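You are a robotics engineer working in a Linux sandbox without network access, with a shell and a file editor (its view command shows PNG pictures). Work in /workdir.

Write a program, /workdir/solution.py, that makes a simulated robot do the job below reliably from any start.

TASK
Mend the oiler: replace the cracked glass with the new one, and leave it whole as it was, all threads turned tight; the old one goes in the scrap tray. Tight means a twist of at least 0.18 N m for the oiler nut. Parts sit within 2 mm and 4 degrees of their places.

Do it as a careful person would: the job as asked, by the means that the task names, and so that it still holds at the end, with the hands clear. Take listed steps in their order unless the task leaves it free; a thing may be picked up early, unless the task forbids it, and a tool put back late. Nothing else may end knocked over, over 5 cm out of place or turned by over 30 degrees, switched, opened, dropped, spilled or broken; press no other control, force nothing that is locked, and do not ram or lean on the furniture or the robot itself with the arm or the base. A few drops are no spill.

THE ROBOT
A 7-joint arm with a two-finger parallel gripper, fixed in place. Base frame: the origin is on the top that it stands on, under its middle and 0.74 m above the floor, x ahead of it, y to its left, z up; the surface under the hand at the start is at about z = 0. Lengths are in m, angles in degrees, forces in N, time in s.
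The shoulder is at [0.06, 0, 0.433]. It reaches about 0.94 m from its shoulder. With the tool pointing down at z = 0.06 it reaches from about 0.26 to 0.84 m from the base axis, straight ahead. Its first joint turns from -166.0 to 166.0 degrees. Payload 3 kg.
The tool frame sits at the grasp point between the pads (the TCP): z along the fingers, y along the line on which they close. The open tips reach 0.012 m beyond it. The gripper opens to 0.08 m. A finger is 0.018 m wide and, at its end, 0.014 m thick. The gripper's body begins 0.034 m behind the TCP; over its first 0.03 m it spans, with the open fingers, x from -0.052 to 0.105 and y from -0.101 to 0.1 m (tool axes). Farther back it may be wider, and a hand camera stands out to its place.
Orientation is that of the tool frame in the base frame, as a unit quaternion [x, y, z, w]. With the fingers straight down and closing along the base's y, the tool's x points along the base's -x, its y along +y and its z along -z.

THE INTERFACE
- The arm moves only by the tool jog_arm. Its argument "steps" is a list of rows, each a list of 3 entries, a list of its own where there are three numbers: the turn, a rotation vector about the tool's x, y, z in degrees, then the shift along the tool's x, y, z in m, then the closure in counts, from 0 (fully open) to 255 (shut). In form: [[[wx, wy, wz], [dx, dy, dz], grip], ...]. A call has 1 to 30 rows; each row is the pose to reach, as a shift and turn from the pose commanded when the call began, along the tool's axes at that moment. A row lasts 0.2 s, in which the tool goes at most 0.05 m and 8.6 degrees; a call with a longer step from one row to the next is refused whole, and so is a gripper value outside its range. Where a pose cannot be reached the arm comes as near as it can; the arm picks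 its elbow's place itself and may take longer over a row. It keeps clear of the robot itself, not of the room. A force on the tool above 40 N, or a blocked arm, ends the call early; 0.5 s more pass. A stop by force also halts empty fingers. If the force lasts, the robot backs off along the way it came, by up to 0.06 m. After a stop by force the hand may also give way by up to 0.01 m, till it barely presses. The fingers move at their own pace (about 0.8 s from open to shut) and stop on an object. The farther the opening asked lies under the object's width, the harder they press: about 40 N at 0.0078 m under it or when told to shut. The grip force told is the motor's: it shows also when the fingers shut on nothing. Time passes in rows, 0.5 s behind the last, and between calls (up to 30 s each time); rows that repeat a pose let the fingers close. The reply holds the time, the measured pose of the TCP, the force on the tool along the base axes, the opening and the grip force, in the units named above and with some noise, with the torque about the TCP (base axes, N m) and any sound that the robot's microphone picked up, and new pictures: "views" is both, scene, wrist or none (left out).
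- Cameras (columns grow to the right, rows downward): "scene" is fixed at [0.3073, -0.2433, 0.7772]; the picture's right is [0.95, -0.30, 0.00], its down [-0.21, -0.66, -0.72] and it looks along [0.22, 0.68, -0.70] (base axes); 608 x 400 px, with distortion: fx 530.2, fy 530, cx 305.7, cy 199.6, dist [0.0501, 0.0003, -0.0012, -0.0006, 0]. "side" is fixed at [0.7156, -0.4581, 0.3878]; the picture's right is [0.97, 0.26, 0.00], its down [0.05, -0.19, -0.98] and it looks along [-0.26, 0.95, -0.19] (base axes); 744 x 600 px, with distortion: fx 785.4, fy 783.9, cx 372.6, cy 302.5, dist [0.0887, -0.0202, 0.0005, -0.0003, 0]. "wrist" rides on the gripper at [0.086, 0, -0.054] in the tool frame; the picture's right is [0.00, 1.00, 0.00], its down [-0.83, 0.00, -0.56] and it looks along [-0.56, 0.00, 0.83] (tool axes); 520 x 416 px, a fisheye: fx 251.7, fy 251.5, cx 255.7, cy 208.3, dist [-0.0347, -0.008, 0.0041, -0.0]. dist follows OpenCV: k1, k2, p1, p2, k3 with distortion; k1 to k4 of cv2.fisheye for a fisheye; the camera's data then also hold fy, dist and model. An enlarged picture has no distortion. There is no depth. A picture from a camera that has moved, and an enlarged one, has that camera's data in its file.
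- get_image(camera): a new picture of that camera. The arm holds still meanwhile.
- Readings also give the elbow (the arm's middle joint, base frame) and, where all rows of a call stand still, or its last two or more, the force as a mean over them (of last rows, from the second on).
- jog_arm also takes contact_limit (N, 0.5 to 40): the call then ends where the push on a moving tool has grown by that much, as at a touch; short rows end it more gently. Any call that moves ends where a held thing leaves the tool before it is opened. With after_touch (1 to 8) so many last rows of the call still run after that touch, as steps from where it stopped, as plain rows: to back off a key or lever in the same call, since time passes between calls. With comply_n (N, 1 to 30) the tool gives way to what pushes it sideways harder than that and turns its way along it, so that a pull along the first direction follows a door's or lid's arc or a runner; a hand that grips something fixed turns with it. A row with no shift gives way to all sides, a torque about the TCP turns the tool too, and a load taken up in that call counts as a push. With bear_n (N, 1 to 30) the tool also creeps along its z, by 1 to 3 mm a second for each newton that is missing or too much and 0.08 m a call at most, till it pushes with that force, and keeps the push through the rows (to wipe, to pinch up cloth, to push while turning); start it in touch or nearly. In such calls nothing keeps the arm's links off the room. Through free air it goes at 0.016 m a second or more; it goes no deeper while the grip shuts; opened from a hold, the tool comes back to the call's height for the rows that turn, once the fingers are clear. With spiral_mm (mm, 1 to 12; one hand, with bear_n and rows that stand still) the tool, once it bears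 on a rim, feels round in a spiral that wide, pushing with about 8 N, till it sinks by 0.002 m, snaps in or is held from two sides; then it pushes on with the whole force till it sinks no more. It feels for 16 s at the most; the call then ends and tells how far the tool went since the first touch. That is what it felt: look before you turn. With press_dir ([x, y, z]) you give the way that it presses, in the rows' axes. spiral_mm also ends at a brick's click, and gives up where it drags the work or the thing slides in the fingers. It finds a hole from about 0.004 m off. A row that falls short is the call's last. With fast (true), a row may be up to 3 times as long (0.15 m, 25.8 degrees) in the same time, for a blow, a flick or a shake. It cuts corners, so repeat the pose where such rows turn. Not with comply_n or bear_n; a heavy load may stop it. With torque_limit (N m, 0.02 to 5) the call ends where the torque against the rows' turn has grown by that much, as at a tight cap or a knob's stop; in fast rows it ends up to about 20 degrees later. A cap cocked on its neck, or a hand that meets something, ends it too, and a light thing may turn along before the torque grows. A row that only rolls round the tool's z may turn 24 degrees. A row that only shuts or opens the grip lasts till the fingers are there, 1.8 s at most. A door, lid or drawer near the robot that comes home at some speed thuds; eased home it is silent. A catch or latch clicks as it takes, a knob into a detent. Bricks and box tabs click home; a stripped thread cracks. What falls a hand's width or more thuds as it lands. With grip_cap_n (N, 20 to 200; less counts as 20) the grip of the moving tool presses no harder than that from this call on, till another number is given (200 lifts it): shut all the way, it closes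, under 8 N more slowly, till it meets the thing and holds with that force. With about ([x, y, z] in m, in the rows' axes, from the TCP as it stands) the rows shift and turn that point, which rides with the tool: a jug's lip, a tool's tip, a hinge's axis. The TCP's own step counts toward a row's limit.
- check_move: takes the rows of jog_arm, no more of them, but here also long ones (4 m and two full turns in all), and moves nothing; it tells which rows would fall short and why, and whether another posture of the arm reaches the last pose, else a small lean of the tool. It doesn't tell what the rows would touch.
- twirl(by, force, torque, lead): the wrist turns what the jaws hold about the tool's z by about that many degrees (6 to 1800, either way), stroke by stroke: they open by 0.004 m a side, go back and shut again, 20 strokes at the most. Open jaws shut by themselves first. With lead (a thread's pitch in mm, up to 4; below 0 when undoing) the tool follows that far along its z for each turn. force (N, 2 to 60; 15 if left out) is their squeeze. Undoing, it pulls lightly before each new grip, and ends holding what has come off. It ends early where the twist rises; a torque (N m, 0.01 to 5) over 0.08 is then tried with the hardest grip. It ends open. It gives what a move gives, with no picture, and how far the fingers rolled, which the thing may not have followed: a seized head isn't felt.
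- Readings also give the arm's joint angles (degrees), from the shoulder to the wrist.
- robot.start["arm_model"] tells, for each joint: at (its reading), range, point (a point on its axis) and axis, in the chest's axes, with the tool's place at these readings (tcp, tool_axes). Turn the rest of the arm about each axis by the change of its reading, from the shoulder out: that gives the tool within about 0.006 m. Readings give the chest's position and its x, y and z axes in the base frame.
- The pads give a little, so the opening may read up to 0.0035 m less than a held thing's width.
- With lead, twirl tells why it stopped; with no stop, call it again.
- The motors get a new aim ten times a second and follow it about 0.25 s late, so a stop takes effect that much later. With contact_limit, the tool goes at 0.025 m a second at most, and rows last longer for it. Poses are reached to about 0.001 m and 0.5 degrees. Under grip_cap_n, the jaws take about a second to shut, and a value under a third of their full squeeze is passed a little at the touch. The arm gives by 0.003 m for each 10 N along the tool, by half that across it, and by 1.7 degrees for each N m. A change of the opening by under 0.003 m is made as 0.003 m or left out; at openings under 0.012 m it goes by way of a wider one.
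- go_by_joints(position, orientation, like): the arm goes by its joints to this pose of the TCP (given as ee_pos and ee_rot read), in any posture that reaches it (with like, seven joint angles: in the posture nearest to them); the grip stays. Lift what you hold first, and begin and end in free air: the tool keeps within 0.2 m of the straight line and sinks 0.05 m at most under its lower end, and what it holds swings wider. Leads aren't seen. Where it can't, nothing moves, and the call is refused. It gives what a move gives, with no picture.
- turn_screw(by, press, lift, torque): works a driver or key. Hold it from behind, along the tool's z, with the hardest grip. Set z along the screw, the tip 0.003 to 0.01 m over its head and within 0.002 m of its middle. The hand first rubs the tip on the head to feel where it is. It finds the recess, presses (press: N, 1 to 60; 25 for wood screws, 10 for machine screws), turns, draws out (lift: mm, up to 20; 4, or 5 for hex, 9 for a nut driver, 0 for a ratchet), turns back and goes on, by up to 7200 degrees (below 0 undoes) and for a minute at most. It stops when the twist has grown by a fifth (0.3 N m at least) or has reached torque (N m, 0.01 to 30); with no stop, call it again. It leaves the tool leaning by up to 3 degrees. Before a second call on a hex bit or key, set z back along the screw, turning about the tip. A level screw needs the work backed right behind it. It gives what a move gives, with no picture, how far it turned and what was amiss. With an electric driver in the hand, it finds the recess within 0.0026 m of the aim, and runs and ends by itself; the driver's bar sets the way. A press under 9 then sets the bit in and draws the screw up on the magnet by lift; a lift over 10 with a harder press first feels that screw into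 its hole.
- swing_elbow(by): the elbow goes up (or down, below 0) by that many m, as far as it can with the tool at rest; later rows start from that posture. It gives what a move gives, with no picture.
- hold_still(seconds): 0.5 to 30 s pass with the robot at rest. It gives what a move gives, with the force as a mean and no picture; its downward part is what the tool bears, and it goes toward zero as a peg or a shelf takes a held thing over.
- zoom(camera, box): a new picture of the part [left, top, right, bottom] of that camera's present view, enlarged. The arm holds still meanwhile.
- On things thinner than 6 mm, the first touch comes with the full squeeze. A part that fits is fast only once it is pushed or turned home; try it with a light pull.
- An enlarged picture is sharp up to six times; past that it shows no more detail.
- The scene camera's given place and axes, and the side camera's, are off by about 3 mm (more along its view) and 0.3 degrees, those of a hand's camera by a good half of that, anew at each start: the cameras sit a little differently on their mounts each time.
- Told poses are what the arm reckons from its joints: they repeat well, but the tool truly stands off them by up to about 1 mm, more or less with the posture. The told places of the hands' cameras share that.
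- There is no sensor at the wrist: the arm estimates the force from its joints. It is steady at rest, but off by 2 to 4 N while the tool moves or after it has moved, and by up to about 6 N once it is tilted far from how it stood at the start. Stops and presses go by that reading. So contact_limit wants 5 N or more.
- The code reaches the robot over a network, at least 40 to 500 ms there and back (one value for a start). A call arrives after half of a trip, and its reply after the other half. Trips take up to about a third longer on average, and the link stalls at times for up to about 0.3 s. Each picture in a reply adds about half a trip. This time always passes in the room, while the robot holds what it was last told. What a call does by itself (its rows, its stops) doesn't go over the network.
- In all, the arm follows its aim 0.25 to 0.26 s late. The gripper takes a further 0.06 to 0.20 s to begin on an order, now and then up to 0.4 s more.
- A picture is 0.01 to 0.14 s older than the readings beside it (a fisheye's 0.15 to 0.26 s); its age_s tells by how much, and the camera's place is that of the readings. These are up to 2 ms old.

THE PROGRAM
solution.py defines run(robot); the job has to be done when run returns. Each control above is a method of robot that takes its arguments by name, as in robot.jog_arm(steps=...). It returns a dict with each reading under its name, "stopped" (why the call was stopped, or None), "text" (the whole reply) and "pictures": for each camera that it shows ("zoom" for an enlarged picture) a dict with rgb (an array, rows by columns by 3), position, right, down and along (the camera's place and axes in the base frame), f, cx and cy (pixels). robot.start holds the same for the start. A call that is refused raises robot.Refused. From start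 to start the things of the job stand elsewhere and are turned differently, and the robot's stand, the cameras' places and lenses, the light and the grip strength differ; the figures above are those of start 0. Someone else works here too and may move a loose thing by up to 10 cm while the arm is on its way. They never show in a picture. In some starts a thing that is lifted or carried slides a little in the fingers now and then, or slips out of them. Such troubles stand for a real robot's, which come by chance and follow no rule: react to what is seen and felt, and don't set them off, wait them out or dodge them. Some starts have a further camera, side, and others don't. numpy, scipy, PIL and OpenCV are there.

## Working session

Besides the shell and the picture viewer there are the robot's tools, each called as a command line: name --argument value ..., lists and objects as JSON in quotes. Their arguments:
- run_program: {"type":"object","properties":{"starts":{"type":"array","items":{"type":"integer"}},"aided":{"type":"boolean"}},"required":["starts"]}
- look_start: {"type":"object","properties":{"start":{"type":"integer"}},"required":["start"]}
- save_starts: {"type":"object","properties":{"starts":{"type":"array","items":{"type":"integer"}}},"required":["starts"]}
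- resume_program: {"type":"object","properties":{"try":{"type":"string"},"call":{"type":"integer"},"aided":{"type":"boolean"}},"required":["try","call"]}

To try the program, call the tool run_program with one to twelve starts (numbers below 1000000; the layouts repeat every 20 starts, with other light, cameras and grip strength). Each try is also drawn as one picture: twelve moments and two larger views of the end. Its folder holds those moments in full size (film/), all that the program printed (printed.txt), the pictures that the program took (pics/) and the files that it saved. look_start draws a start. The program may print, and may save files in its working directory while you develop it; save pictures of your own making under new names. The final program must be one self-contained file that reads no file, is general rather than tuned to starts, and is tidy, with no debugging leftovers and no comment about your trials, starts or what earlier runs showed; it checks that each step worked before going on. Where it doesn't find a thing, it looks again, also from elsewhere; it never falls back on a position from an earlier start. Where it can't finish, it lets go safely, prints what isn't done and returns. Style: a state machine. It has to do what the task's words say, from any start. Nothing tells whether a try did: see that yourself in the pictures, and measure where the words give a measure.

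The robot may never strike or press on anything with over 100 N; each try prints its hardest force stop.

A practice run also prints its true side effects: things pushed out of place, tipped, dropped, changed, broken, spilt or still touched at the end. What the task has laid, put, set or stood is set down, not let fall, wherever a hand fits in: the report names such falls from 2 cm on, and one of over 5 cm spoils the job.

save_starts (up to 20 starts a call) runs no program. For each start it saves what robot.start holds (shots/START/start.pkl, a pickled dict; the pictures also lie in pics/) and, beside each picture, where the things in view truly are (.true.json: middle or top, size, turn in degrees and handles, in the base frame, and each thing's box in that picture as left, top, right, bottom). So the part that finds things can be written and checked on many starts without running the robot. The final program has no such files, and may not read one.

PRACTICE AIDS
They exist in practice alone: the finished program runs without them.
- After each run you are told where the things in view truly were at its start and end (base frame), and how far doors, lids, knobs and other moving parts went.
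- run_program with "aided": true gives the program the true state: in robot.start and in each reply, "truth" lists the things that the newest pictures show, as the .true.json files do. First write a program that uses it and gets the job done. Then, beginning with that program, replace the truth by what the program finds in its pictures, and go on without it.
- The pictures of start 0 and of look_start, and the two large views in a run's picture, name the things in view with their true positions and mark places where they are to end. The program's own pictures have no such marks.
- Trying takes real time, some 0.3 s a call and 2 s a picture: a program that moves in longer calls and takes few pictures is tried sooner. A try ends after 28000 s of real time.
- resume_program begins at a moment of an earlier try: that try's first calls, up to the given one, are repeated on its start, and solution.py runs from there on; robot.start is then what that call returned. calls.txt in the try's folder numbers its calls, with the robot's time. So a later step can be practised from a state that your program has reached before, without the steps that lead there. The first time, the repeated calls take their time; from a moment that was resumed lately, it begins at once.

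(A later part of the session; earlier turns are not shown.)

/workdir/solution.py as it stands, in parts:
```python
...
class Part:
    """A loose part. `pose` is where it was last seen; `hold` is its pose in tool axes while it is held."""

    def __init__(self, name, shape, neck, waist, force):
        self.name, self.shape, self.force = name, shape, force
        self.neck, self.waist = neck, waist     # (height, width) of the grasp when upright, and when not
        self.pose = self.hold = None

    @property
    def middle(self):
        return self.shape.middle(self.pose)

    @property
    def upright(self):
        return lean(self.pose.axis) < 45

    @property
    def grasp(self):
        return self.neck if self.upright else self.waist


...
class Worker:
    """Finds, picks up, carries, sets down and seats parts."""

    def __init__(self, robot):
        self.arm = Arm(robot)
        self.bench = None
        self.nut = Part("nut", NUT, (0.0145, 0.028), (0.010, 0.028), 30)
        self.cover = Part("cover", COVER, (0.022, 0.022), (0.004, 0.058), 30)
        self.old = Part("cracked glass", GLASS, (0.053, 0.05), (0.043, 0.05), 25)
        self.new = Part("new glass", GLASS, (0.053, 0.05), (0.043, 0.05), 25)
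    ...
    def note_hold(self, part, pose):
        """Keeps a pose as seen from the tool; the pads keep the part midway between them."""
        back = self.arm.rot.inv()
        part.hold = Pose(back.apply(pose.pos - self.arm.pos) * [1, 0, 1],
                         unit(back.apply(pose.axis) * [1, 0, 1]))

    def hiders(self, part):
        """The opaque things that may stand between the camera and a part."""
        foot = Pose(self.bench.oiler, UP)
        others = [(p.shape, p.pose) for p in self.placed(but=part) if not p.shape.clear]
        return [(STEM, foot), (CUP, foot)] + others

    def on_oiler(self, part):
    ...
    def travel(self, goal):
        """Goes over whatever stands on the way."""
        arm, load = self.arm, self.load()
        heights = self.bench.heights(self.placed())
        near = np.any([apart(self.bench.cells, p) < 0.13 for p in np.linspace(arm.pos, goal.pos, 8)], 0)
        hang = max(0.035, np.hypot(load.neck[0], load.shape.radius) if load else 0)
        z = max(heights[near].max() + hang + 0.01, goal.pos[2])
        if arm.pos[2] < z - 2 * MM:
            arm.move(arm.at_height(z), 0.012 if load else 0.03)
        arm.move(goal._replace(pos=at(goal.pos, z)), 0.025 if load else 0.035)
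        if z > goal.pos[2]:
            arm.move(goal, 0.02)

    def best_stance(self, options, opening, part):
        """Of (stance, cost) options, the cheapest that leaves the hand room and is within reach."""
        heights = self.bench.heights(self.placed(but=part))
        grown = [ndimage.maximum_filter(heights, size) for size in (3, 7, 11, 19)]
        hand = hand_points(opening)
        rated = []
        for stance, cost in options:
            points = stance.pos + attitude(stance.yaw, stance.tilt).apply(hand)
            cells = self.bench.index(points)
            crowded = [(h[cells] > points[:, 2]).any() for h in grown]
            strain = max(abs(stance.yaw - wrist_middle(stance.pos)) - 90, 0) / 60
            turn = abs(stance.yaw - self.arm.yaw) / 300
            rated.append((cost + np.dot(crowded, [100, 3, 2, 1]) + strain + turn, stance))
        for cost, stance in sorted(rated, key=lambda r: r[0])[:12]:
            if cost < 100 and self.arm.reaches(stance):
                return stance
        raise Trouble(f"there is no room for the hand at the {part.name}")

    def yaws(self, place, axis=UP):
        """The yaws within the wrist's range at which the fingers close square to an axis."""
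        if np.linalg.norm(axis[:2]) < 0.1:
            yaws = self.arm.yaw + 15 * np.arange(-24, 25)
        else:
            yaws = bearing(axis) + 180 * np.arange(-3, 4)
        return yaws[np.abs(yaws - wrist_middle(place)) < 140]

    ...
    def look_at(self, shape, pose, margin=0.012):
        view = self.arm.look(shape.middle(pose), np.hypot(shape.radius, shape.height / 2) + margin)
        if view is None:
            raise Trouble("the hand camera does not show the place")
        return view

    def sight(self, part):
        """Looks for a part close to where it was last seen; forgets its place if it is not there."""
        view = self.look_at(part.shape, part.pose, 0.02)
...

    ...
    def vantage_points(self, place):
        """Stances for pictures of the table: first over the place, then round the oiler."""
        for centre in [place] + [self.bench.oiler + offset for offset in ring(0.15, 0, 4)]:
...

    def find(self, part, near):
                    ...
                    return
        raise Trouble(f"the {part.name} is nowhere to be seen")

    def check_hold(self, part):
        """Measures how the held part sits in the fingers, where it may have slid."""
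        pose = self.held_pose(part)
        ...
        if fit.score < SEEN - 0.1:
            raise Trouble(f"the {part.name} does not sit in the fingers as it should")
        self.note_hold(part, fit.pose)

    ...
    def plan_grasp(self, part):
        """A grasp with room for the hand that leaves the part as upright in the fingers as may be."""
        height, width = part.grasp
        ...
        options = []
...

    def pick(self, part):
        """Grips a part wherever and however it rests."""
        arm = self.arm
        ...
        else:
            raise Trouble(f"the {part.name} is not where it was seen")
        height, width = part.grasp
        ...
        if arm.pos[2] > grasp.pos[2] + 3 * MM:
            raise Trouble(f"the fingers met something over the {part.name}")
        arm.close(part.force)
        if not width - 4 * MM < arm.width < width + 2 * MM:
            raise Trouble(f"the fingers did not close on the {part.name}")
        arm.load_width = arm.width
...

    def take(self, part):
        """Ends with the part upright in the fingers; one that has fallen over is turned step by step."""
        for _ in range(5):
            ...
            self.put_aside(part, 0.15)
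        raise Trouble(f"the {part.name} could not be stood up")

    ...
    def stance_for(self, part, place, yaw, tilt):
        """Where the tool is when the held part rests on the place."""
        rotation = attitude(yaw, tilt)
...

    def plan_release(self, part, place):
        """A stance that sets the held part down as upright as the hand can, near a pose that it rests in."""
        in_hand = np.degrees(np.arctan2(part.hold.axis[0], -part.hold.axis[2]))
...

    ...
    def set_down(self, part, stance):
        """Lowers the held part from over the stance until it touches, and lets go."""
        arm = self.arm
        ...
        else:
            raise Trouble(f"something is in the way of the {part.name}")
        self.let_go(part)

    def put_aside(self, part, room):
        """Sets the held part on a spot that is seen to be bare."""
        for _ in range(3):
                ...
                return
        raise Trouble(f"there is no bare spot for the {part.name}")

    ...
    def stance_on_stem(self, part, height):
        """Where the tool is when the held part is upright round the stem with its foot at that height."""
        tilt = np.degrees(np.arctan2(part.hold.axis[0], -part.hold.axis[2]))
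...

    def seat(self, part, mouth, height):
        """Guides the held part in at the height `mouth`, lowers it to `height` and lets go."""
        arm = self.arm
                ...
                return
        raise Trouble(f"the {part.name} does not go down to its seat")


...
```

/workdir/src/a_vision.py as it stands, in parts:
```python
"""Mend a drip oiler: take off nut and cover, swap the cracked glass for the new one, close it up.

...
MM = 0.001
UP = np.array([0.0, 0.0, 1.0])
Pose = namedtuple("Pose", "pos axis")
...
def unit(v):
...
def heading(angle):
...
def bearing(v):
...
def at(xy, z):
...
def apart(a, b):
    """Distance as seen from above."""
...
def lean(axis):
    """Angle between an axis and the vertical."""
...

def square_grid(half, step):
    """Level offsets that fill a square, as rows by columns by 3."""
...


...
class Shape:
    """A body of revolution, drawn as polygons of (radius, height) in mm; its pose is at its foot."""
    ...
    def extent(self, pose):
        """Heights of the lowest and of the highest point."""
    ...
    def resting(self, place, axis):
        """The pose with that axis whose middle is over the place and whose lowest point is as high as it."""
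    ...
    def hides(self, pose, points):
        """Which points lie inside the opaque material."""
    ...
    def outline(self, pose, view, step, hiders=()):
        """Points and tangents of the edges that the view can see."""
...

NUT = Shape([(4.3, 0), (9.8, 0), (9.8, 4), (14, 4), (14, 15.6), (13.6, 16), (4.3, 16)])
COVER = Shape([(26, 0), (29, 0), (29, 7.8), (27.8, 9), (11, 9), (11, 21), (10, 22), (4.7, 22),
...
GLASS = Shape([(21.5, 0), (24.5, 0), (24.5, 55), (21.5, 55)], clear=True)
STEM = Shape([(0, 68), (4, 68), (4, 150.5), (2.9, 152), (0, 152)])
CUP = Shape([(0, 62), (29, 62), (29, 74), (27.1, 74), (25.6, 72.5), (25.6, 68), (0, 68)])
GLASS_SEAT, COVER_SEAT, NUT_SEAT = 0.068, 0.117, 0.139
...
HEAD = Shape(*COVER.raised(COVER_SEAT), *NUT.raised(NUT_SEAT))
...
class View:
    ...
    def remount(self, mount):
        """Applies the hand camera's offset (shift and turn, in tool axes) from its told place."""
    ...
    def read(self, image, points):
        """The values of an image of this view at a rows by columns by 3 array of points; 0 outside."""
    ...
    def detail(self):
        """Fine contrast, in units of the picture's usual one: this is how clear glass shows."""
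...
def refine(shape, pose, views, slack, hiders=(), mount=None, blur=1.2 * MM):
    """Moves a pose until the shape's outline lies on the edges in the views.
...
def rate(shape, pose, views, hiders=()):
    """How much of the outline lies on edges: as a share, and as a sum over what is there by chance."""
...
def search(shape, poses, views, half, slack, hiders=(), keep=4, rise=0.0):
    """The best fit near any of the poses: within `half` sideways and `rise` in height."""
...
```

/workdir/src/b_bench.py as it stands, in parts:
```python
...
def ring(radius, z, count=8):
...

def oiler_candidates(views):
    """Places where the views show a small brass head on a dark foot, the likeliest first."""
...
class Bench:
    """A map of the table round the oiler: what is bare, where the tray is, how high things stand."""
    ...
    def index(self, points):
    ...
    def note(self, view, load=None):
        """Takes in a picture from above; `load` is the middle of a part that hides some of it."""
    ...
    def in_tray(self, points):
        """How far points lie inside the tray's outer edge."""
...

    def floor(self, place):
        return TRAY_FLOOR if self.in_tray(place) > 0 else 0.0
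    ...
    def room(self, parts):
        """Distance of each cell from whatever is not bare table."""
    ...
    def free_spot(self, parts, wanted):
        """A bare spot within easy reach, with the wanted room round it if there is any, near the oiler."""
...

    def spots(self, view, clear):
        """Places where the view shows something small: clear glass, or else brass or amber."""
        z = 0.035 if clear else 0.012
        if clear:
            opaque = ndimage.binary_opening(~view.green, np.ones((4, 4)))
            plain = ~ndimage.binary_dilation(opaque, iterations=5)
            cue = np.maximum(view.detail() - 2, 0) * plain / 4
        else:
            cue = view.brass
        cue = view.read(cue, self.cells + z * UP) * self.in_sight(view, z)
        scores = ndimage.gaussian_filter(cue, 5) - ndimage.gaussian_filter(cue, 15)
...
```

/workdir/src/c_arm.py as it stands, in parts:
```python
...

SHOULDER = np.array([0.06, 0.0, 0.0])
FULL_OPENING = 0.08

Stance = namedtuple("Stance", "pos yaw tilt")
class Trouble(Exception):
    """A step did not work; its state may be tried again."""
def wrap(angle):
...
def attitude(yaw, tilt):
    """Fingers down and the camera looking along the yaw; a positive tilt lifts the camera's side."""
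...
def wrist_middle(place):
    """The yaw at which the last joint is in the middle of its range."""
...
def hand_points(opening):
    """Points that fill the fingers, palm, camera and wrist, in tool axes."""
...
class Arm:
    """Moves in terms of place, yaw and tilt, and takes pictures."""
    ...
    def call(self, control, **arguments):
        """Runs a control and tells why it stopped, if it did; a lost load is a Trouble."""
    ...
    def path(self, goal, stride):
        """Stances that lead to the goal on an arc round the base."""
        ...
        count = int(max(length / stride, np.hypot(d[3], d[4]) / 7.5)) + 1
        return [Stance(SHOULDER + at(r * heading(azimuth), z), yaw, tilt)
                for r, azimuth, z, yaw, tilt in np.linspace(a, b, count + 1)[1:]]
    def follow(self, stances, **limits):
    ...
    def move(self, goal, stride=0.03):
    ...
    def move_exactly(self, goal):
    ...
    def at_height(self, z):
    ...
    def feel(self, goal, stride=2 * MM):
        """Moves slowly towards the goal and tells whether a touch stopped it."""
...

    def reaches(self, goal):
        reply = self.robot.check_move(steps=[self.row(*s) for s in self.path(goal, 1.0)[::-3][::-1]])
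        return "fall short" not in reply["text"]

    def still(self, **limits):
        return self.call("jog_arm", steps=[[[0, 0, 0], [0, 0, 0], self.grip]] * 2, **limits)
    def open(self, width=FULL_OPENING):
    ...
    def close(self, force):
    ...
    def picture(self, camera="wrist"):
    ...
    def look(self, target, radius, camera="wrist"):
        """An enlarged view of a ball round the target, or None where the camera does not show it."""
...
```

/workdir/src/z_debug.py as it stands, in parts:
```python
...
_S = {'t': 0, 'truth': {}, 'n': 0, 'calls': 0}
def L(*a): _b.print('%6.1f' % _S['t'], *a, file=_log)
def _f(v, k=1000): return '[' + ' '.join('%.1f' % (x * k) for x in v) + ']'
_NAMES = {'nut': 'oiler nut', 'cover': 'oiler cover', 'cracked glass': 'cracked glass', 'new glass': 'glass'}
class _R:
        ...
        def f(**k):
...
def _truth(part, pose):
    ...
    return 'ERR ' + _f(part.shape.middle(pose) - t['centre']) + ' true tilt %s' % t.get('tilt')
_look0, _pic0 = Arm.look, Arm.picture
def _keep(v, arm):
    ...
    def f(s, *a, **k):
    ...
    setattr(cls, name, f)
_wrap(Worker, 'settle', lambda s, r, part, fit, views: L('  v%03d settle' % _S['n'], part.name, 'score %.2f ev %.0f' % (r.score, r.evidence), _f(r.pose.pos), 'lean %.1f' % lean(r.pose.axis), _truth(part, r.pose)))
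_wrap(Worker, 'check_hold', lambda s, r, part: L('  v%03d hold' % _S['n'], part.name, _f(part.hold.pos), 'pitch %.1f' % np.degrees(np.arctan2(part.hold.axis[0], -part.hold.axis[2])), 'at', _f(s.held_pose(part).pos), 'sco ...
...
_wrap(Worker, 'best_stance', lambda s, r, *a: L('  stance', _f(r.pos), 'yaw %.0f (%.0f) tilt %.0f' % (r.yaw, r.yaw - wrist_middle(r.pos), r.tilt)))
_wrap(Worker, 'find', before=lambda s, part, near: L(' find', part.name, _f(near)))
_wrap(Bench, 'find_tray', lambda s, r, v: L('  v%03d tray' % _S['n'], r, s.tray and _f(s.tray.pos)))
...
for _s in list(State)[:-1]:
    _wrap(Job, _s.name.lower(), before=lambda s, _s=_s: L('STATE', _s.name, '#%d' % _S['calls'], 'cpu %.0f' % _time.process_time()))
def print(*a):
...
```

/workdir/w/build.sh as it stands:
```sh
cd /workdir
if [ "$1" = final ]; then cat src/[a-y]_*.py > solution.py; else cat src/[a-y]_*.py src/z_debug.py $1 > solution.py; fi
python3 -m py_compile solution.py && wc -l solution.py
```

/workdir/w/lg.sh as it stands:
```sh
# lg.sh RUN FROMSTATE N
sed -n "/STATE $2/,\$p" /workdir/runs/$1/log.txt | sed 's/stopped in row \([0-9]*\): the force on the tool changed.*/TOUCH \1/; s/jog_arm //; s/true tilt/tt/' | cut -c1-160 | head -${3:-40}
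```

```bash
cd /workdir && python3 - <<'E'
s=open('src/a_vision.py').read()
a=s.index('NUT = Shape('); b=s.index('STEM = Shape(')
s=s[:a]+'''NUT = Shape([(4.7, 0), (9.8, 0), (9.8, 4), (14, 4), (14, 15.5), (13.65, 16), (4.7, 16), (4.2, 15.6),
             (4.2, 0.4)])
COVER = Shape([(26, 0), (29, 0), (29, 7.6), (27.6, 9), (11, 9), (11, 21), (10, 22), (4.9, 22),
               (4.5, 21.6), (4.5, 6), (26, 6)])
GLASS = Shape([(21.9, 0), (24.2, 0), (25, 0.8), (25, 54.2), (24.2, 55), (21.9, 55), (21.5, 54.6),
               (21.5, 0.4)], clear=True)
'''+s[b:]
s=s.replace('''def square_grid(''','''def directions(widest, step=15):
    """Axes about `step` apart that lean by up to `widest`."""
    axes = []
    for tip in np.radians(np.arange(0, widest + 1, step)):
        count = max(1, round(360 * np.sin(tip) / step))
        axes += [np.sin(tip) * heading(360 * k / count) + np.cos(tip) * UP for k in range(count)]
    return axes


def square_grid(''')
open('src/a_vision.py','w').write(s)
s=open('src/b_bench.py').read()
s=s.replace('''def oiler_candidates(''','''def calibrate(views, fits, mount):
    """Finds the oiler's axis and the hand camera's true mount from views of its head all round."""
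    terms = np.vstack([np.hstack([np.eye(3)[:, :2], -view.hand[1].as_matrix()]) for view in views])
    rough = np.linalg.lstsq(terms, np.concatenate([fit.pose.pos for fit in fits]), rcond=None)[0]
    mount[:3] += rough[2:]
    for view in views:
        view.remount(mount)
    pose = refine(HEAD, Pose(at(rough, 0), UP), views, (0.01, 1e-5, 0.01), mount=mount).pose
    return at(pose.pos, 0), min(rate(HEAD, pose, [view]).score for view in views)


def oiler_candidates(''')
open('src/b_bench.py','w').write(s)
s=open('src/c_arm.py').read()
s=s.replace('''SHOULDER = np.array([0.06, 0.0, 0.0])
''','''SHOULDER = np.array([0.06, 0.0, 0.433])
WRIST_BACK, WRIST_REACH = 0.21, 0.79     # from the tool back to the wrist, and from there to the shoulder
''')
s=s.replace("Stance(SHOULDER + at(r * heading(azimuth), z), yaw, tilt)","Stance(at(SHOULDER + r * heading(azimuth), z), yaw, tilt)")
s=s.replace('''    def reaches(self, goal):
''','''    def reaches(self, goal):
        wrist = goal.pos - attitude(goal.yaw, goal.tilt).apply([0, 0, WRIST_BACK])
        if np.linalg.norm(wrist - SHOULDER) > WRIST_REACH:
            return False
''')
open('src/c_arm.py','w').write(s)
E
cat > src/d_hands.py <<'E'


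# ---------------------------------------------------------------- finding and handling the parts

SEEN = 0.45          # share of an outline that must lie on edges
HOVER = 0.045        # height over a grasp from which the last look is taken
OVERVIEW = 0.33      # height of the tool for pictures of the table


class Part:
    """A loose part. `pose` is where it was last seen; `hold` is its pose in tool axes while it is held."""

    def __init__(self, name, shape, neck, waist, force, yellow=True):
        self.name, self.shape, self.force, self.yellow = name, shape, force, yellow
        self.neck, self.waist = neck, waist     # (height, width) of the grasp when upright, and when not
        self.pose = self.hold = self.lost_at = None

    @property
    def middle(self):
        return self.shape.middle(self.pose)

    @property
    def upright(self):
        return lean(self.pose.axis) < 45

    @property
    def grasp(self):
        return self.neck if self.upright else self.waist

    @property
    def hold_pitch(self):
        """The tilt of the tool that brings the held part upright."""
        return np.degrees(np.arctan2(self.hold.axis[0], -self.hold.axis[2]))

    def lose(self, place):
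        self.pose, self.hold, self.lost_at = None, None, place


class Worker:
    """Finds, picks up, carries, sets down and seats parts."""

    def __init__(self, robot):
        self.arm = Arm(robot)
        self.bench = None
        self.nut = Part("nut", NUT, (0.0145, 0.028), (0.010, 0.028), 30)
        self.cover = Part("cover", COVER, (0.022, 0.022), (0.004, 0.058), 30)
        self.old = Part("cracked glass", GLASS, (0.053, 0.05), (0.043, 0.05), 25)
        self.new = Part("new glass", GLASS, (0.053, 0.05), (0.043, 0.05), 25, yellow=False)
        self.parts = [self.nut, self.cover, self.old, self.new]

    # -- what is known

    def placed(self, but=None):
        return [p for p in self.parts if p.pose and not p.hold and p is not but]

    def load(self):
        return next((p for p in self.parts if p.hold), None)

    def held_pose(self, part):
        return Pose(self.arm.pos + self.arm.rot.apply(part.hold.pos), self.arm.rot.apply(part.hold.axis))

    def note_hold(self, part, pose):
        """Keeps a pose as seen from the tool; the pads keep the part midway between them."""
        back = self.arm.rot.inv()
        part.hold = Pose(back.apply(pose.pos - self.arm.pos) * [1, 0, 1],
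                         unit(back.apply(pose.axis) * [1, 0, 1]))

    def hiders(self, part):
        """The opaque things that may stand between the camera and a part."""
        foot = Pose(self.bench.oiler, UP)
        others = [(p.shape, p.pose) for p in self.placed(but=part) if not p.shape.clear]
        return [(STEM, foot), (CUP, foot)] + others

    # -- moving

    def travel(self, goal):
        """Goes over whatever stands on the way."""
        arm, load = self.arm, self.load()
        heights = self.bench.heights(self.placed())
        near = np.any([apart(self.bench.cells, p) < 0.13 for p in np.linspace(arm.pos, goal.pos, 8)], 0)
        hang = max(0.035, np.hypot(load.neck[0], load.shape.radius) if load else 0)
        z = max(heights[near].max() + hang + 0.01, goal.pos[2])
        if arm.pos[2] < z - 2 * MM:
            arm.move(arm.at_height(z), 0.012 if load else 0.03)
        arm.move(goal._replace(pos=at(goal.pos, z)), 0.025 if load else 0.035)
        if z > goal.pos[2]:
            arm.move(goal, 0.02)

    def best_stance(self, options, opening, part):
        """Of (stance, cost) options, the cheapest that leaves the hand room and is within reach."""
        heights = self.bench.heights(self.placed(but=part))
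        grown = [ndimage.maximum_filter(heights, size) for size in (3, 7, 11, 19)]
        hand = hand_points(opening)
        rated = []
        for stance, cost in options:
            points = stance.pos + attitude(stance.yaw, stance.tilt).apply(hand)
            cells = self.bench.index(points)
            crowded = [(h[cells] > points[:, 2]).any() for h in grown]
            if not crowded[0] and (part.hold or not part.shape.hides(part.pose, points).any()):
                strain = max(abs(stance.yaw - wrist_middle(stance.pos)) - 90, 0) / 60
                turn = abs(stance.yaw - self.arm.yaw) / 300
                rated.append((cost + np.dot(crowded[1:], [3, 2, 1]) + strain + turn, stance))
        for _, stance in sorted(rated, key=lambda r: r[0]):
            if self.arm.reaches(stance):
                return stance
        raise Trouble(f"there is no room for the hand at the {part.name}")

    def yaws(self, place, axis=UP):
        """The yaws within the wrist's range at which the fingers close square to an axis."""
        if np.linalg.norm(axis[:2]) < 0.1:
            yaws = self.arm.yaw + 15 * np.arange(-24, 25)
        else:
            yaws = bearing(axis) + 180 * np.arange(-3, 4)
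        return yaws[np.abs(yaws - wrist_middle(place)) < 140]

    # -- seeing

    def look_at(self, shape, pose, margin=0.012):
        view = self.arm.look(shape.middle(pose), np.hypot(shape.radius, shape.height / 2) + margin)
        if view is None:
            raise Trouble("the hand camera does not show the place")
        return view

    def settle(self, part, fit, view):
        """Lets a fit rest flat on what is under it, unless the picture speaks against that."""
        shape, hiders = part.shape, self.hiders(part)
        free = refine(shape, fit.pose, [view], (0.005, 0.005, 10), hiders)
        middle, axis = shape.middle(free.pose), free.pose.axis
        if self.bench.on_oiler(middle):
            flat, slack = Pose(at(self.bench.oiler, middle[2] - shape.height / 2), UP), (0.0005, 0.005, 0.1)
        else:
            axis = np.sign(axis[2]) * UP if abs(axis[2]) > 0.7 else unit(at(axis, 0))
            ray = middle - view.eye
            flat = shape.resting(at(middle, self.bench.floor(middle)), axis)
            flat = Pose(flat.pos + at(ray, 0) * (shape.middle(flat) - middle)[2] / ray[2], axis)
            slack = (0.005, 0.0002, 0.1 if axis[2] else 2)
        rest = refine(shape, flat, [view], slack, hiders)
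        fit = free if free.evidence > 1.15 * rest.evidence + 3 else rest
        if shape is GLASS and fit.pose.axis[2] < -0.5:
            fit = fit._replace(pose=Pose(fit.pose.pos + fit.pose.axis * shape.height, -fit.pose.axis))
        return fit

    def accept(self, part, fit, view):
        """Takes a fit for the part's pose if it is good, of the right colour and not another part's."""
        fit = self.settle(part, fit, view)
        points = part.shape.outline(fit.pose, view, 2 * MM, self.hiders(part))[0]
        middle = part.shape.middle(fit.pose)
        if (fit.score > SEEN and (view.read(view.brass, points[None]).mean() > 0.25) == part.yellow
                and all(np.linalg.norm(p.middle - middle) > 0.012 for p in self.placed(but=part))):
            part.pose = fit.pose
            return True
        return False

    def sight(self, part):
        """Looks for a part close to where it was last seen; forgets its place if it is not there."""
        view = self.look_at(part.shape, part.pose, 0.02)
        half, rise = (0.003, 0.012) if self.bench.on_oiler(part.middle) else (0.012, 0)
        fit = search(part.shape, [part.pose], [view], half, (half, rise + 0.001, 1), self.hiders(part), rise=rise)
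        if not self.accept(part, fit, view):
            part.lose(part.middle)
        return part.pose is not None

    def identify(self, part, place, half=0.03):
        """Looks closely for the part, turned any way, with its lowest point about at the place."""
        shape = part.shape
        view = self.arm.look(place + 0.015 * UP, shape.radius + half + 0.02)
        if view is None:
            return False
        poses = [shape.resting(place, axis) for axis in directions(90 if shape is GLASS else 180)]
        return self.accept(part, search(shape, poses, [view], half, (0.01, 0.01, 8), self.hiders(part), 8), view)

    def vantage_points(self, place):
        """Stances for pictures of the table: first over the place, then round the oiler."""
        for centre in [place] + [self.bench.oiler + offset for offset in ring(0.15, 0, 4)]:
            radius = np.clip(apart(centre, SHOULDER), 0.33, 0.62)
            centre = at(SHOULDER + radius * heading(bearing(centre - SHOULDER)), OVERVIEW)
            for yaw in sorted(wrist_middle(centre) + np.array([-90, 90]), key=lambda y: abs(y - self.arm.yaw)):
                yield Stance(centre, yaw, 0)

    def survey_table(self):
        load = self.load()
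        view = self.arm.picture()
        return view, self.bench.note(view, load and load.shape.middle(self.held_pose(load)))

    def find(self, part):
        """Searches oiler, table and tray for a part, beginning near where it was lost."""
        bench, near = self.bench, part.lost_at
        for stance in self.vantage_points(near):
            self.travel(stance)
            view, _ = self.survey_table()
            spots = [at(s, bench.floor(s)) for s in bench.spots(view, part.yellow)
                     if all(apart(s, p.middle) > 0.02 for p in self.placed(but=part))][:8]
            order = np.argsort([rank + apart(s, near) / 0.1 for rank, s in enumerate(spots)])
            places = [(spots[k], 0.03) for k in order[:4]]
            if bench.tray:
                places.append((bench.tray.pos, 0.05))
            if bench.on_oiler(near, 0.1):
                level = {NUT: STEM.height, COVER: COVER_SEAT, GLASS: GLASS_SEAT}[part.shape]
                places.insert(0, (at(bench.oiler, level), 0.025))
            if any(self.identify(part, place, half) for place, half in places):
                return
        raise Trouble(f"the {part.name} is nowhere to be seen")

    def check_hold(self, part):
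        """Measures how the held part sits in the fingers, where it may have slid."""
        pose = self.held_pose(part)
        view = self.look_at(part.shape, pose)
        starts = [Pose(pose.pos - slide * MM * UP, pose.axis) for slide in (-3, 0, 3, 6, 9)]
        fit = max((refine(part.shape, start, [view], (0.0003, 0.005, 2), self.hiders(part))
                   for start in starts), key=lambda f: f.evidence)
        if fit.score < SEEN:
            raise Trouble(f"the {part.name} does not sit in the fingers as it should")
        self.note_hold(part, fit.pose)

    # -- picking up

    def plan_grasp(self, part):
        """A grasp with room for the hand that leaves the part as upright in the fingers as may be."""
        height, width = part.grasp
        axis = part.pose.axis
        centre = part.pose.pos + axis * height
        options = []
        for yaw in self.yaws(centre, axis):
            pitch = np.degrees(np.arctan2(-axis @ heading(yaw), axis[2]))
            for tilt in (-30, -15, 0, 15, 30, 45, -np.clip(pitch, -30, 30)):
                for lift in (0, 0.003, 0.006):
                    cost = abs(wrap(pitch + tilt)) * (1 if part.upright else 0.3) + lift / MM
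                    options.append((Stance(centre + lift * UP, yaw, tilt), cost))
        return self.best_stance(options, width + 0.02, part)

    def pick(self, part):
        """Grips a part wherever and however it rests."""
        arm = self.arm
        for _ in range(5):
            if not part.pose:
                self.find(part)
            before, (height, width) = part.pose, part.grasp
            grasp = self.plan_grasp(part)
            arm.open(width + 0.02)
            self.travel(grasp._replace(pos=grasp.pos + HOVER * UP))
            if self.sight(part):
                shift = part.pose.pos - before.pos + (part.pose.axis - before.axis) * height
                if np.linalg.norm(shift) < 0.005 and part.pose.axis @ before.axis > 0.995:
                    break
        else:
            raise Trouble(f"the {part.name} is not where it was seen")
        grasp = grasp._replace(pos=grasp.pos + shift)
        arm.move_exactly(grasp._replace(pos=grasp.pos + 0.025 * UP))
        arm.feel(grasp, 3 * MM)
        if arm.pos[2] > grasp.pos[2] + 3 * MM:
            raise Trouble(f"the fingers met something over the {part.name}")
        arm.close(part.force)
        if not width - 4 * MM < arm.width < width + 2 * MM:
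            raise Trouble(f"the fingers did not close on the {part.name}")
        arm.load_width = arm.width
        self.note_hold(part, part.pose)

    def take(self, part):
        """Ends with the part upright in the fingers; one that has fallen over is turned step by step."""
        for _ in range(5):
            self.pick(part)
            if abs(part.hold_pitch) < 10:
                return
            self.put_aside(part)
        raise Trouble(f"the {part.name} could not be stood up")

    # -- setting down

    def stance_for(self, part, place, yaw, tilt):
        """Where the tool is when the held part rests on the place."""
        rotation = attitude(yaw, tilt)
        pose = part.shape.resting(place, rotation.apply(part.hold.axis))
        return Stance(pose.pos - rotation.apply(part.hold.pos), yaw, tilt)

    def plan_release(self, part, place):
        """A stance that sets the held part down as upright as the hand can, near a pose that it rests in."""
        options = []
        for rest in (0, -90, 90, 180):
            for miss in range(-25, 26, 5):
                tilt = wrap(part.hold_pitch - rest - miss)
                if abs(tilt) < 52:
                    options += [(self.stance_for(part, place, yaw, tilt), abs(rest) / 4 + abs(miss) / 2)
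                                for yaw in self.yaws(place)]
        return self.best_stance(options, self.arm.width + 0.02, part)

    def let_go(self, part):
        arm = self.arm
        part.pose, part.hold = self.held_pose(part), None
        arm.open(arm.width + 0.02)
        arm.move(arm.at_height(arm.pos[2] + HOVER), 0.015)

    def set_down(self, part, stance):
        """Lowers the held part from over the stance until it touches, and lets go."""
        arm = self.arm
        arm.move(stance._replace(pos=stance.pos + 0.02 * UP), 0.02)
        for _ in range(3):
            touched = arm.feel(stance._replace(pos=stance.pos - 0.005 * UP))
            if arm.pos[2] < stance.pos[2] + 0.003:
                break
            self.check_hold(part)
            if touched and part.shape.extent(self.held_pose(part))[0] < self.bench.floor(arm.pos) + 0.003:
                break
        else:
            raise Trouble(f"something is in the way of the {part.name}")
        self.let_go(part)

    def put_aside(self, part):
        """Sets the held part on a spot that is seen to be bare."""
        for _ in range(3):
            spot = self.bench.free_spot(self.placed(), 0.08 if abs(part.hold_pitch) < 10 else 0.13)
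            stance = self.plan_release(part, spot)
            self.travel(stance._replace(pos=stance.pos + 0.12 * UP))
            self.survey_table()
            if self.bench.room(self.placed())[self.bench.index(spot)] > 0.045:
                self.set_down(part, stance)
                if not self.sight(part):
                    self.find(part)
                return
        raise Trouble(f"there is no bare spot for the {part.name}")

    # -- seating

    def stance_on_stem(self, part, height):
        """Where the tool is when the held part is upright round the stem with its foot at that height."""
        yaw = np.clip(self.arm.yaw, *(wrist_middle(self.bench.oiler) + np.array([-100, 100])))
        return self.stance_for(part, at(self.bench.oiler, height), yaw, part.hold_pitch)

    def seat(self, part, mouth, height):
        """Guides the held part in at the height `mouth`, lowers it to `height` and lets go."""
        arm = self.arm
        self.travel(self.stance_on_stem(part, STEM.height + 0.012))
        self.check_hold(part)
        for attempt in range(3):
            arm.move_exactly(self.stance_on_stem(part, mouth + 0.004))
            arm.feel(self.stance_on_stem(part, height - 0.004))
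            if attempt:
                arm.still(bear_n=10, spiral_mm=5)
            self.check_hold(part)
            if self.held_pose(part).pos[2] < height + 0.002:
                self.let_go(part)
                return
        raise Trouble(f"the {part.name} does not go down to its seat")
E
cat > src/e_job.py <<'E'


# ---------------------------------------------------------------- the job

THREAD_PITCH = 1.25      # mm
THREAD_START = 0.147     # height of the nut's foot when it is set on the thread
TIGHT = 0.25             # N m, with a margin over the 0.18 asked for
TRIES = 10               # for each state


class State(Enum):
    FIND_OILER = "find the oiler"
    SURVEY = "measure the oiler and find the tray and the new glass"
    UNSCREW = "unscrew the nut"
    PARK_NUT = "lay the nut aside"
    PARK_COVER = "lay the cover aside"
    SCRAP = "put the cracked glass in the scrap tray"
    FIT_GLASS = "seat the new glass"
    FIT_COVER = "put the cover back"
    FIT_NUT = "set the nut on its thread"
    SCREW_DOWN = "screw the nut down"
    TIGHTEN = "turn the nut tight"
    INSPECT = "check the work"
    DONE = "done"


class Job(Worker):
    """The state machine: each state is a method that returns the next state or raises Trouble."""

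    def run(self, state=State.FIND_OILER):
        tries, troubled = Counter(), False
        while state is not State.DONE and tries[state] < TRIES:
            tries[state] += 1
            try:
                if troubled:
                    self.clear_hand()
                troubled = False
                state = getattr(self, state.name.lower())()
            except (Trouble, self.arm.robot.Refused) as trouble:
                print(f"Trying to {state.value}: {trouble}.")
                troubled = True
        self.withdraw()
        if state is State.DONE:
            print("The oiler is mended and the cracked glass is in the scrap tray.")
        else:
            left = list(State)[list(State).index(state):-1]
            print("Not done: " + "; ".join(s.value for s in left) + ".")

    def clear_hand(self):
        """Gets the hand empty and clear after a trouble."""
        arm, part = self.arm, self.load()
        if part and arm.load_width:
            self.put_aside(part)
            return
        if part:
            part.lose(arm.pos)
        arm.open(arm.width + 0.02)
        arm.move(arm.at_height(min(arm.pos[2] + HOVER, OVERVIEW)), 0.015)

    def withdraw(self):
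        """Sets down what is still held, right where the hand is, and lifts the hand clear."""
        arm = self.arm
        if arm.load_width:
            arm.load_width = None
            arm.feel(arm.at_height(0.012))
        arm.open(arm.width + 0.02)
        arm.follow(arm.path(arm.at_height(OVERVIEW), 0.02))

    # -- states

    def find_oiler(self):
        arm = self.arm
        views = {camera: arm.picture(camera) for camera in arm.robot.start["pictures"]}
        for place in oiler_candidates(views.values())[:4]:
            for camera in views:
                view = arm.look(at(place, 0.135), 0.08, camera)
                fit = view and search(HEAD, [Pose(place, UP)], [view], 0.04, (0.02, 0.002, 0.2))
                if fit and fit.score > SEEN:
                    self.bench = Bench(at(fit.pose.pos, 0))
                    return State.SURVEY
        middle = wrist_middle(arm.pos)
        arm.move(Stance(at(arm.pos, 0.42), middle + wrap(arm.yaw + 100 - middle) * 0.75, 0))
        raise Trouble("no picture shows it")

    def survey(self):
        arm, oiler = self.arm, self.bench.oiler
        turn = np.copysign(90, arm.yaw - wrist_middle(oiler))
        first, middle, last = wrist_middle(oiler) + np.array([turn, 0, -turn])
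        arm.move(Stance(at(oiler, OVERVIEW), first, 0))
        overview, views, fits = arm.picture(), [], []
        for z, yaw in ((0.24, first), (0.185, first), (0.19, middle), (0.185, last), (0.24, last)):
            arm.move(Stance(at(oiler, z), yaw, 0))
            views.append(arm.look(at(oiler, 0.135), 0.05))
            fits.append(search(HEAD, [Pose(oiler, UP)], views[-1:], 0.02, (0.01, 0.003, 0.2)))
            if fits[-1].score < SEEN:
                arm.move(arm.at_height(OVERVIEW))
                return State.FIND_OILER
            oiler = at(np.mean([fit.pose.pos for fit in fits], 0), 0)
        oiler, agreement = calibrate(views, fits, arm.mount)
        if agreement < SEEN:
            raise Trouble("the views of the oiler do not agree")
        self.bench = Bench(oiler)
        for part, height in ((self.nut, NUT_SEAT), (self.cover, COVER_SEAT), (self.old, GLASS_SEAT)):
            part.pose = Pose(at(oiler, height), UP)
        overview.remount(arm.mount)
        self.bench.note(overview)
        self.new.lose(oiler)
        self.find(self.new)
        if not self.bench.tray:
            self.find_tray()
        return State.UNSCREW

    def find_tray(self):
        for stance in self.vantage_points(self.bench.tray.pos if self.bench.tray else self.bench.oiler):
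            self.travel(stance)
            if self.survey_table()[1]:
                return
        raise Trouble("the scrap tray is nowhere to be seen")

    def nut_stance(self, above=0.0):
        place = at(self.bench.oiler, self.nut.pose.pos[2] + self.nut.neck[0] + above)
        return Stance(place, wrist_middle(place), 0)

    def sight_nut(self):
        """Looks at the nut from just over the stem; tells whether it is on the stem."""
        arm, nut = self.arm, self.nut
        if not nut.pose or not self.bench.on_oiler(nut.middle):
            return False
        arm.open(nut.neck[1] + 0.016)
        if apart(arm.pos, self.bench.oiler) > 0.005:
            self.travel(self.nut_stance(HOVER))
        arm.move(arm.at_height(self.nut_stance(0.03).pos[2]), 0.015)
        arm.move(self.nut_stance(0.03))
        return self.sight(nut) and self.sits(nut, nut.pose.pos[2])

    def unscrew(self):
        arm, nut = self.arm, self.nut
        if not self.sight_nut():
            return State.PARK_NUT
        arm.move_exactly(self.nut_stance())
        stopped = arm.call("twirl", by=-1080, force=40, lead=-THREAD_PITCH)
        if "come off" not in stopped:
            return State.UNSCREW
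        arm.grip, arm.load_width = 255, arm.width
        self.note_hold(nut, Pose(arm.pos - nut.neck[0] * UP, UP))
        return State.PARK_NUT

    def parked(self, part):
        """Gets a part one step nearer to standing upright on the table, clear of oiler and tray."""
        if not part.hold:
            if not part.pose:
                self.find(part)
            if (lean(part.pose.axis) < 3 and part.pose.pos[2] < 0.002
                    and apart(part.middle, self.bench.oiler) > 0.1 and self.bench.in_tray(part.middle) < -0.04):
                return True
            self.pick(part)
        self.put_aside(part)
        return False

    def park_nut(self):
        return State.PARK_COVER if self.parked(self.nut) else State.PARK_NUT

    def park_cover(self):
        return State.SCRAP if self.parked(self.cover) else State.PARK_COVER

    def scrap(self):
        old, bench = self.old, self.bench
        self.pick(old)
        for _ in range(3):
            place = bench.tray.pos
            stance = self.plan_release(old, place)
            self.travel(stance._replace(pos=stance.pos + 0.09 * UP))
            if not bench.find_tray(self.arm.picture()):
                self.find_tray()
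            if apart(bench.tray.pos, place) < 0.012:
                self.set_down(old, stance)
                if self.sight(old) and bench.in_tray(old.middle) > 0.025:
                    return State.FIT_GLASS
                break
        raise Trouble("it is not in the tray")

    def sits(self, part, height):
        return (apart(part.middle, self.bench.oiler) < 0.002 and abs(part.pose.pos[2] - height) < 0.002
                and lean(part.pose.axis) < 3)

    def fit(self, part, mouth, height):
        self.take(part)
        self.seat(part, mouth, height)
        if not self.sight(part) or not self.sits(part, height):
            raise Trouble(f"the {part.name} does not sit in its place")

    def fit_glass(self):
        self.fit(self.new, CUP.height, GLASS_SEAT)
        return State.FIT_COVER

    def fit_cover(self):
        self.fit(self.cover, STEM.height, COVER_SEAT)
        return State.FIT_NUT

    def fit_nut(self):
        self.fit(self.nut, STEM.height, THREAD_START)
        return State.SCREW_DOWN

    def screw_down(self):
        arm = self.arm
        if not self.sight_nut():
            return State.FIT_NUT
        arm.move_exactly(self.nut_stance())
        stopped = arm.call("twirl", by=1080, force=20, lead=THREAD_PITCH, torque=TIGHT)
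        return State.TIGHTEN if stopped else State.SCREW_DOWN

    def tighten(self):
        """Leans on the nut with the full grip and measures the twist, as its fall when the fingers open."""
        arm = self.arm
        if not self.sight_nut() or not self.sits(self.nut, NUT_SEAT):
            return State.SCREW_DOWN
        arm.move_exactly(self.nut_stance())
        arm.close(200)
        slack = arm.twist
        for _ in range(12):
            arm.move(Stance(arm.pos, arm.yaw - 3, 0))
            if arm.twist - slack > TIGHT + 0.1:
                break
        held = arm.twist
        arm.open(arm.width + 0.016)
        print("twist", slack, held, arm.twist, _)
        if held - arm.twist < TIGHT - 0.05:
            return State.TIGHTEN
        return State.INSPECT

    def inspect(self):
        return State.DONE


def run(robot):
    Job(robot).run()
E
python3 - <<'E'
s=open('/workdir/src/b_bench.py').read()
s=s.replace('''    def floor(self, place):''','''    def on_oiler(self, point, within=0.035):
        return apart(point, self.oiler) < within and point[2] > GLASS_SEAT

    def floor(self, place):''')
s=s.replace('''    def spots(self, view, clear):
        """Places where the view shows something small: clear glass, or else brass or amber."""
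        z = 0.035 if clear else 0.012
        if clear:
            opaque = ndimage.binary_opening(~view.green, np.ones((4, 4)))
            plain = ~ndimage.binary_dilation(opaque, iterations=5)
            cue = np.maximum(view.detail() - 2, 0) * plain / 4
        else:
            cue = view.brass
''','''    def spots(self, view, yellow):
        """Places where the view shows something small, of brass or amber, or else of clear glass."""
        z, cue = 0.012, view.brass
        if not yellow:
            opaque = ndimage.binary_opening(~view.green, np.ones((4, 4)))
            plain = ~ndimage.binary_dilation(opaque, iterations=5)
            z, cue = 0.035, np.maximum(view.detail() - 2, 0) * plain / 4
''')
open('/workdir/src/b_bench.py','w').write(s)
s=open('/workdir/src/z_debug.py').read()
s=s.replace("lambda s, r, part, fit, views: L('  v%03d settle' % _S['n'], part.name, 'score %.2f ev %.0f' % (r.score, r.evidence), _f(r.pose.pos), 'lean %.1f' % lean(r.pose.axis), _truth(part, r.pose)))",
 "lambda s, r, part, fit, view: L('  v%03d settle' % _S['n'], part.name, 'score %.2f ev %.0f' % (r.score, r.evidence), _f(r.pose.pos), 'lean %.1f' % lean(r.pose.axis), 'y %.2f' % _yel(s, part, r, view), _truth(part, r.pose)))")
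s=s.replace("_look0, _pic0 =","""def _yel(s, part, r, view):
    p = part.shape.outline(r.pose, view, 2 * MM, s.hiders(part))[0]
    return view.read(view.brass, p[None]).mean() if len(p) else -1
def _state(s):
    d = dict(arm={k: v for k, v in vars(s.arm).items() if k != 'robot'}, bench=s.bench and {k: (tuple(v) if isinstance(v, Pose) else v) for k, v in vars(s.bench).items() if k != 'cells'},
             parts=[(p.pose and tuple(p.pose), p.hold and tuple(p.hold), p.lost_at) for p in s.parts], pictures=s.arm.robot.start['pictures'])
    d['arm'] = {k: d['arm'][k] for k in ('grip', 'load_width', 'mount', 'lens_place', 'lens_axes')}
    d['pictures'] = {k: {**p, 'rgb': np.zeros(p['rgb'].shape[:2] + (0,))} for k, p in d['pictures'].items()}
    _pk.dump(d, open('state%03d.pkl' % _S['calls'], 'wb'))
def restore(robot, path):
    d = _pk.load(open(path, 'rb')); r = _R(robot)
    r.start = {**robot.hold_still(seconds=0.5), 'pictures': d['pictures']}
    j = Job(r); vars(j.arm).update(d['arm'])
    j.bench = Bench(d['bench']['oiler']); vars(j.bench).update(d['bench']); j.bench.tray = j.bench.tray and Pose(*j.bench.tray)
    for p, (a, b, c) in zip(j.parts, d['parts']): p.pose, p.hold, p.lost_at = a and Pose(*a), b and Pose(*b), c
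    return j
_look0, _pic0 =""")
s=s.replace("before=lambda s, part, near: L(' find', part.name, _f(near)))","before=lambda s, part: L(' find', part.name, _f(part.lost_at)))")
s=s.replace("before=lambda s, _s=_s: L('STATE', _s.name, '#%d' % _S['calls'], 'cpu %.0f' % _time.process_time()))","before=lambda s, _s=_s: (L('STATE', _s.name, '#%d' % _S['calls'], 'cpu %.0f' % _time.process_time()), _state(s)))")
open('/workdir/src/z_debug.py','w').write(s)
E
sh w/build.sh
```

```text
1328 solution.py
```

run_program --starts '[7,13]' --aided true

```text
start 7: the program ran to its end; ended at 464 s after 199 calls; force stops 0; side effects: none; picture: runs/021_start7/film.png
truly, at the start (base frame, m): glass middle [0.538, 0.36, 0.028], turned -76.0 degrees; oiler cover middle [0.479, 0.228, 0.128], turned -135.0 degrees; oiler nut middle [0.479, 0.228, 0.147], turned -135.0 degrees; cracked glass middle [0.479, 0.228, 0.096], turned -135.0 degrees; scrap tray top [0.671, 0.305, 0.004], turned -162.0 degrees
truly, at the end (base frame, m): glass middle [0.538, 0.36, 0.028], turned -76.0 degrees; oiler cover middle [0.579, 0.129, 0.011], turned -165.0 degrees; oiler nut middle [0.382, 0.327, 0.008], turned 169.0 degrees; cracked glass middle [0.671, 0.301, 0.032], turned -135.0 degrees; scrap tray top [0.671, 0.305, 0.004], turned -162.0 degrees; scrap tray middle [0.671, 0.305, 0.011], turned -162.0 degrees
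Trying to put the cracked glass in the scrap tray: it is not in the tray.
Trying to put the cracked glass in the scrap tray: there is no room for the hand at the cracked glass.
Trying to put the cracked glass in the scrap tray: there is no room for the hand at the cracked glass.
Trying to put the cracked glass in the scrap tray: there is no room for the hand at the cracked glass.
Trying to put the cracked glass in the scrap tray: there is no room for the hand at the cracked glass.
Trying to put the cracked glass in the scrap tray: there is no room for the hand at the cracked glass.
Trying to put the cracked glass in the scrap tray: there is no room for the hand at the cracked glass.
Trying to put the cracked glass in the scrap tray: there is no room for the hand at the cracked glass.
Trying to put the cracked glass in the scrap tray: there is no room for the hand at the cracked glass.
Trying to put the cracked glass in the scrap tray: there is no room for the hand at the cracked glass.
Not done: put the cracked glass in the scrap tray; seat the new glass; put the cover back; set the nut on its thread; screw the nut down; turn the nut tight; check the work.

start 13: the program ran to its end; ended at 431 s after 186 calls; force stops 0; side effects: none; picture: runs/021_start13/film.png
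truly, at the start (base frame, m): glass middle [0.686, 0.124, 0.028], turned -3.0 degrees; oiler cover middle [0.55, 0.072, 0.128], turned 180.0 degrees; oiler nut middle [0.55, 0.072, 0.147], turned 180.0 degrees; cracked glass middle [0.55, 0.072, 0.096], turned 180.0 degrees; scrap tray top [0.727, 0.006, 0.004], turned -178.0 degrees
truly, at the end (base frame, m): glass middle [0.686, 0.124, 0.028], turned -3.0 degrees; oiler cover middle [0.526, 0.211, 0.011], turned 150.0 degrees; oiler nut middle [0.526, -0.066, 0.008], turned 80.0 degrees; cracked glass middle [0.722, 0.007, 0.032], turned 180.0 degrees; scrap tray top [0.727, 0.006, 0.004], turned -178.0 degrees
Trying to put the cracked glass in the scrap tray: it is not in the tray.
Trying to put the cracked glass in the scrap tray: there is no room for the hand at the cracked glass.
Trying to put the cracked glass in the scrap tray: there is no room for the hand at the cracked glass.
Trying to put the cracked glass in the scrap tray: there is no room for the hand at the cracked glass.
Trying to put the cracked glass in the scrap tray: there is no room for the hand at the cracked glass.
Trying to put the cracked glass in the scrap tray: there is no room for the hand at the cracked glass.
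Trying to put the cracked glass in the scrap tray: there is no room for the hand at the cracked glass.
Trying to put the cracked glass in the scrap tray: there is no room for the hand at the cracked glass.
Trying to put the cracked glass in the scrap tray: there is no room for the hand at the cracked glass.
Trying to put the cracked glass in the scrap tray: there is no room for the hand at the cracked glass.
Not done: put the cracked glass in the scrap tray; seat the new glass; put the cover back; set the nut on its thread; screw the nut down; turn the nut tight; check the work.
```

```bash
cd /workdir; grep -v "tray\|stance\|STATE\|#" runs/021_start7/log.txt | cut -c1-140 | head -60; sh w/lg.sh 021_start7 TIGHTEN 12
```

```text
  24.9  find new glass [479.0 227.1 0.0]
  30.7   v012 settle new glass score 0.63 ev 349 [537.8 359.5 -0.1] lean 0.0 y 0.00 ERR [-0.2 -0.5 -0.6] true tilt 0
  30.7  oiler [479.0 227.1 0.0] mount [2.6 -1.3 -1.1] [0.1 0.2 0.1] ERR [0.0 -0.9 0.0] true tilt 0
  42.8   v013 settle nut score 0.77 ev 116 [479.1 227.1 139.4] lean 0.0 y 0.90 ERR [0.1 -0.9 0.4] true tilt 0
 127.2   v014 settle nut score 0.81 ev 125 [479.0 227.0 142.4] lean 0.0 y 0.93 ERR [-0.1 -1.0 0.4] true tilt 0
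 205.6   v015 settle nut score 0.80 ev 123 [478.9 227.1 145.8] lean 0.0 y 0.90 ERR [-0.2 -0.9 0.8] true tilt 0
 247.0   v017 settle nut score 0.86 ev 137 [381.2 326.3 -0.0] lean 0.0 y 0.78 ERR [-0.8 -0.7 -0.0] true tilt 0
 254.4   v018 settle cover score 0.79 ev 266 [478.8 227.1 116.7] lean 0.0 y 0.71 ERR [-0.2 -0.9 -0.3] true tilt 0
 262.2  picked cover [-0.1 0.0 21.4]
 277.6   v020 settle cover score 0.82 ev 301 [578.7 128.1 -0.1] lean 0.0 y 0.76 ERR [-0.3 -0.9 -0.1] true tilt 0
 286.2   v021 settle cracked glass score 0.58 ev 265 [478.8 227.2 67.7] lean 0.1 y 0.60 ERR [-0.2 -0.8 -0.8] true tilt 0
 294.2  picked cracked glass [1.3 0.0 53.4]
 310.6   v023 settle cracked glass score 0.60 ev 316 [670.8 299.7 3.8] lean 0.1 y 0.11 ERR [-0.2 -1.3 -0.7] true tilt 0
 314.3  find cracked glass [671.0 299.8 30.8]
 321.4   v025 settle cracked glass score 0.65 ev 365 [671.6 299.8 4.0] lean 0.0 y 0.07 ERR [0.6 -1.2 -0.5] true tilt 0
 333.8   v027 settle cracked glass score 0.32 ev 26 [978.3 255.7 15.0] lean 58.3 y 0.56 ERR [285.7 -36.4 -2.5] true tilt 0
 339.2   v028 settle cracked glass score 0.61 ev 323 [670.6 299.9 3.9] lean 0.1 y 0.01 ERR [-0.4 -1.1 -0.6] true tilt 0
 347.4   v030 settle cracked glass score 0.38 ev 82 [971.1 266.6 25.4] lean 90.7 y 0.80 ERR [299.2 -6.9 -7.0] true tilt 0
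 352.9   v031 settle cracked glass score 0.61 ev 324 [670.3 299.9 3.9] lean 0.1 y 0.01 ERR [-0.7 -1.1 -0.6] true tilt 0
 365.4   v033 settle cracked glass score 0.65 ev 372 [671.0 299.7 3.9] lean 0.0 y 0.00 ERR [-0.0 -1.3 -0.6] true tilt 0
 374.3   v035 settle cracked glass score 0.39 ev 91 [276.3 556.2 29.4] lean 93.0 y 0.01 ERR [-375.3 274.7 -4.1] true tilt 0
 379.6   v036 settle cracked glass score 0.35 ev 56 [307.6 691.0 33.1] lean 91.8 y 0.04 ERR [-382.2 370.0 0.2] true tilt 0
 393.0   v038 settle cracked glass score 0.64 ev 363 [463.5 741.1 28.5] lean 43.5 y 0.06 ERR [-194.0 453.4 16.5] true tilt 0
 396.8   v039 settle cracked glass score 0.59 ev 308 [670.7 299.8 4.0] lean 0.1 y 0.08 ERR [-0.3 -1.2 -0.5] true tilt 0
 405.8   v041 settle cracked glass score 0.72 ev 443 [335.8 628.8 14.8] lean 46.8 y 0.06 ERR [-320.7 341.6 1.6] true tilt 0
 409.6   v042 settle cracked glass score 0.58 ev 296 [670.2 299.3 3.9] lean 0.1 y 0.09 ERR [-0.7 -1.7 -0.6] true tilt 0
 422.2   v044 settle cracked glass score 0.36 ev 65 [46.9 329.7 28.7] lean 61.5 y 0.14 ERR [-641.8 12.3 9.9] true tilt 0
 427.8   v045 settle cracked glass score 0.31 ev 9 [107.6 419.9 15.0] lean 71.9 y 0.09 ERR [-583.1 101.7 -8.4] true tilt 0
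 433.4   v046 settle cracked glass score 0.35 ev 55 [171.3 547.3 25.9] lean 91.8 y 0.04 ERR [-518.7 226.4 -7.0] true tilt 0
 443.6   v048 settle cracked glass score 0.70 ev 145 [473.6 -267.0 22.7] lean 71.7 y 0.34 ERR [-176.8 -584.1 -0.6] true tilt 0
```

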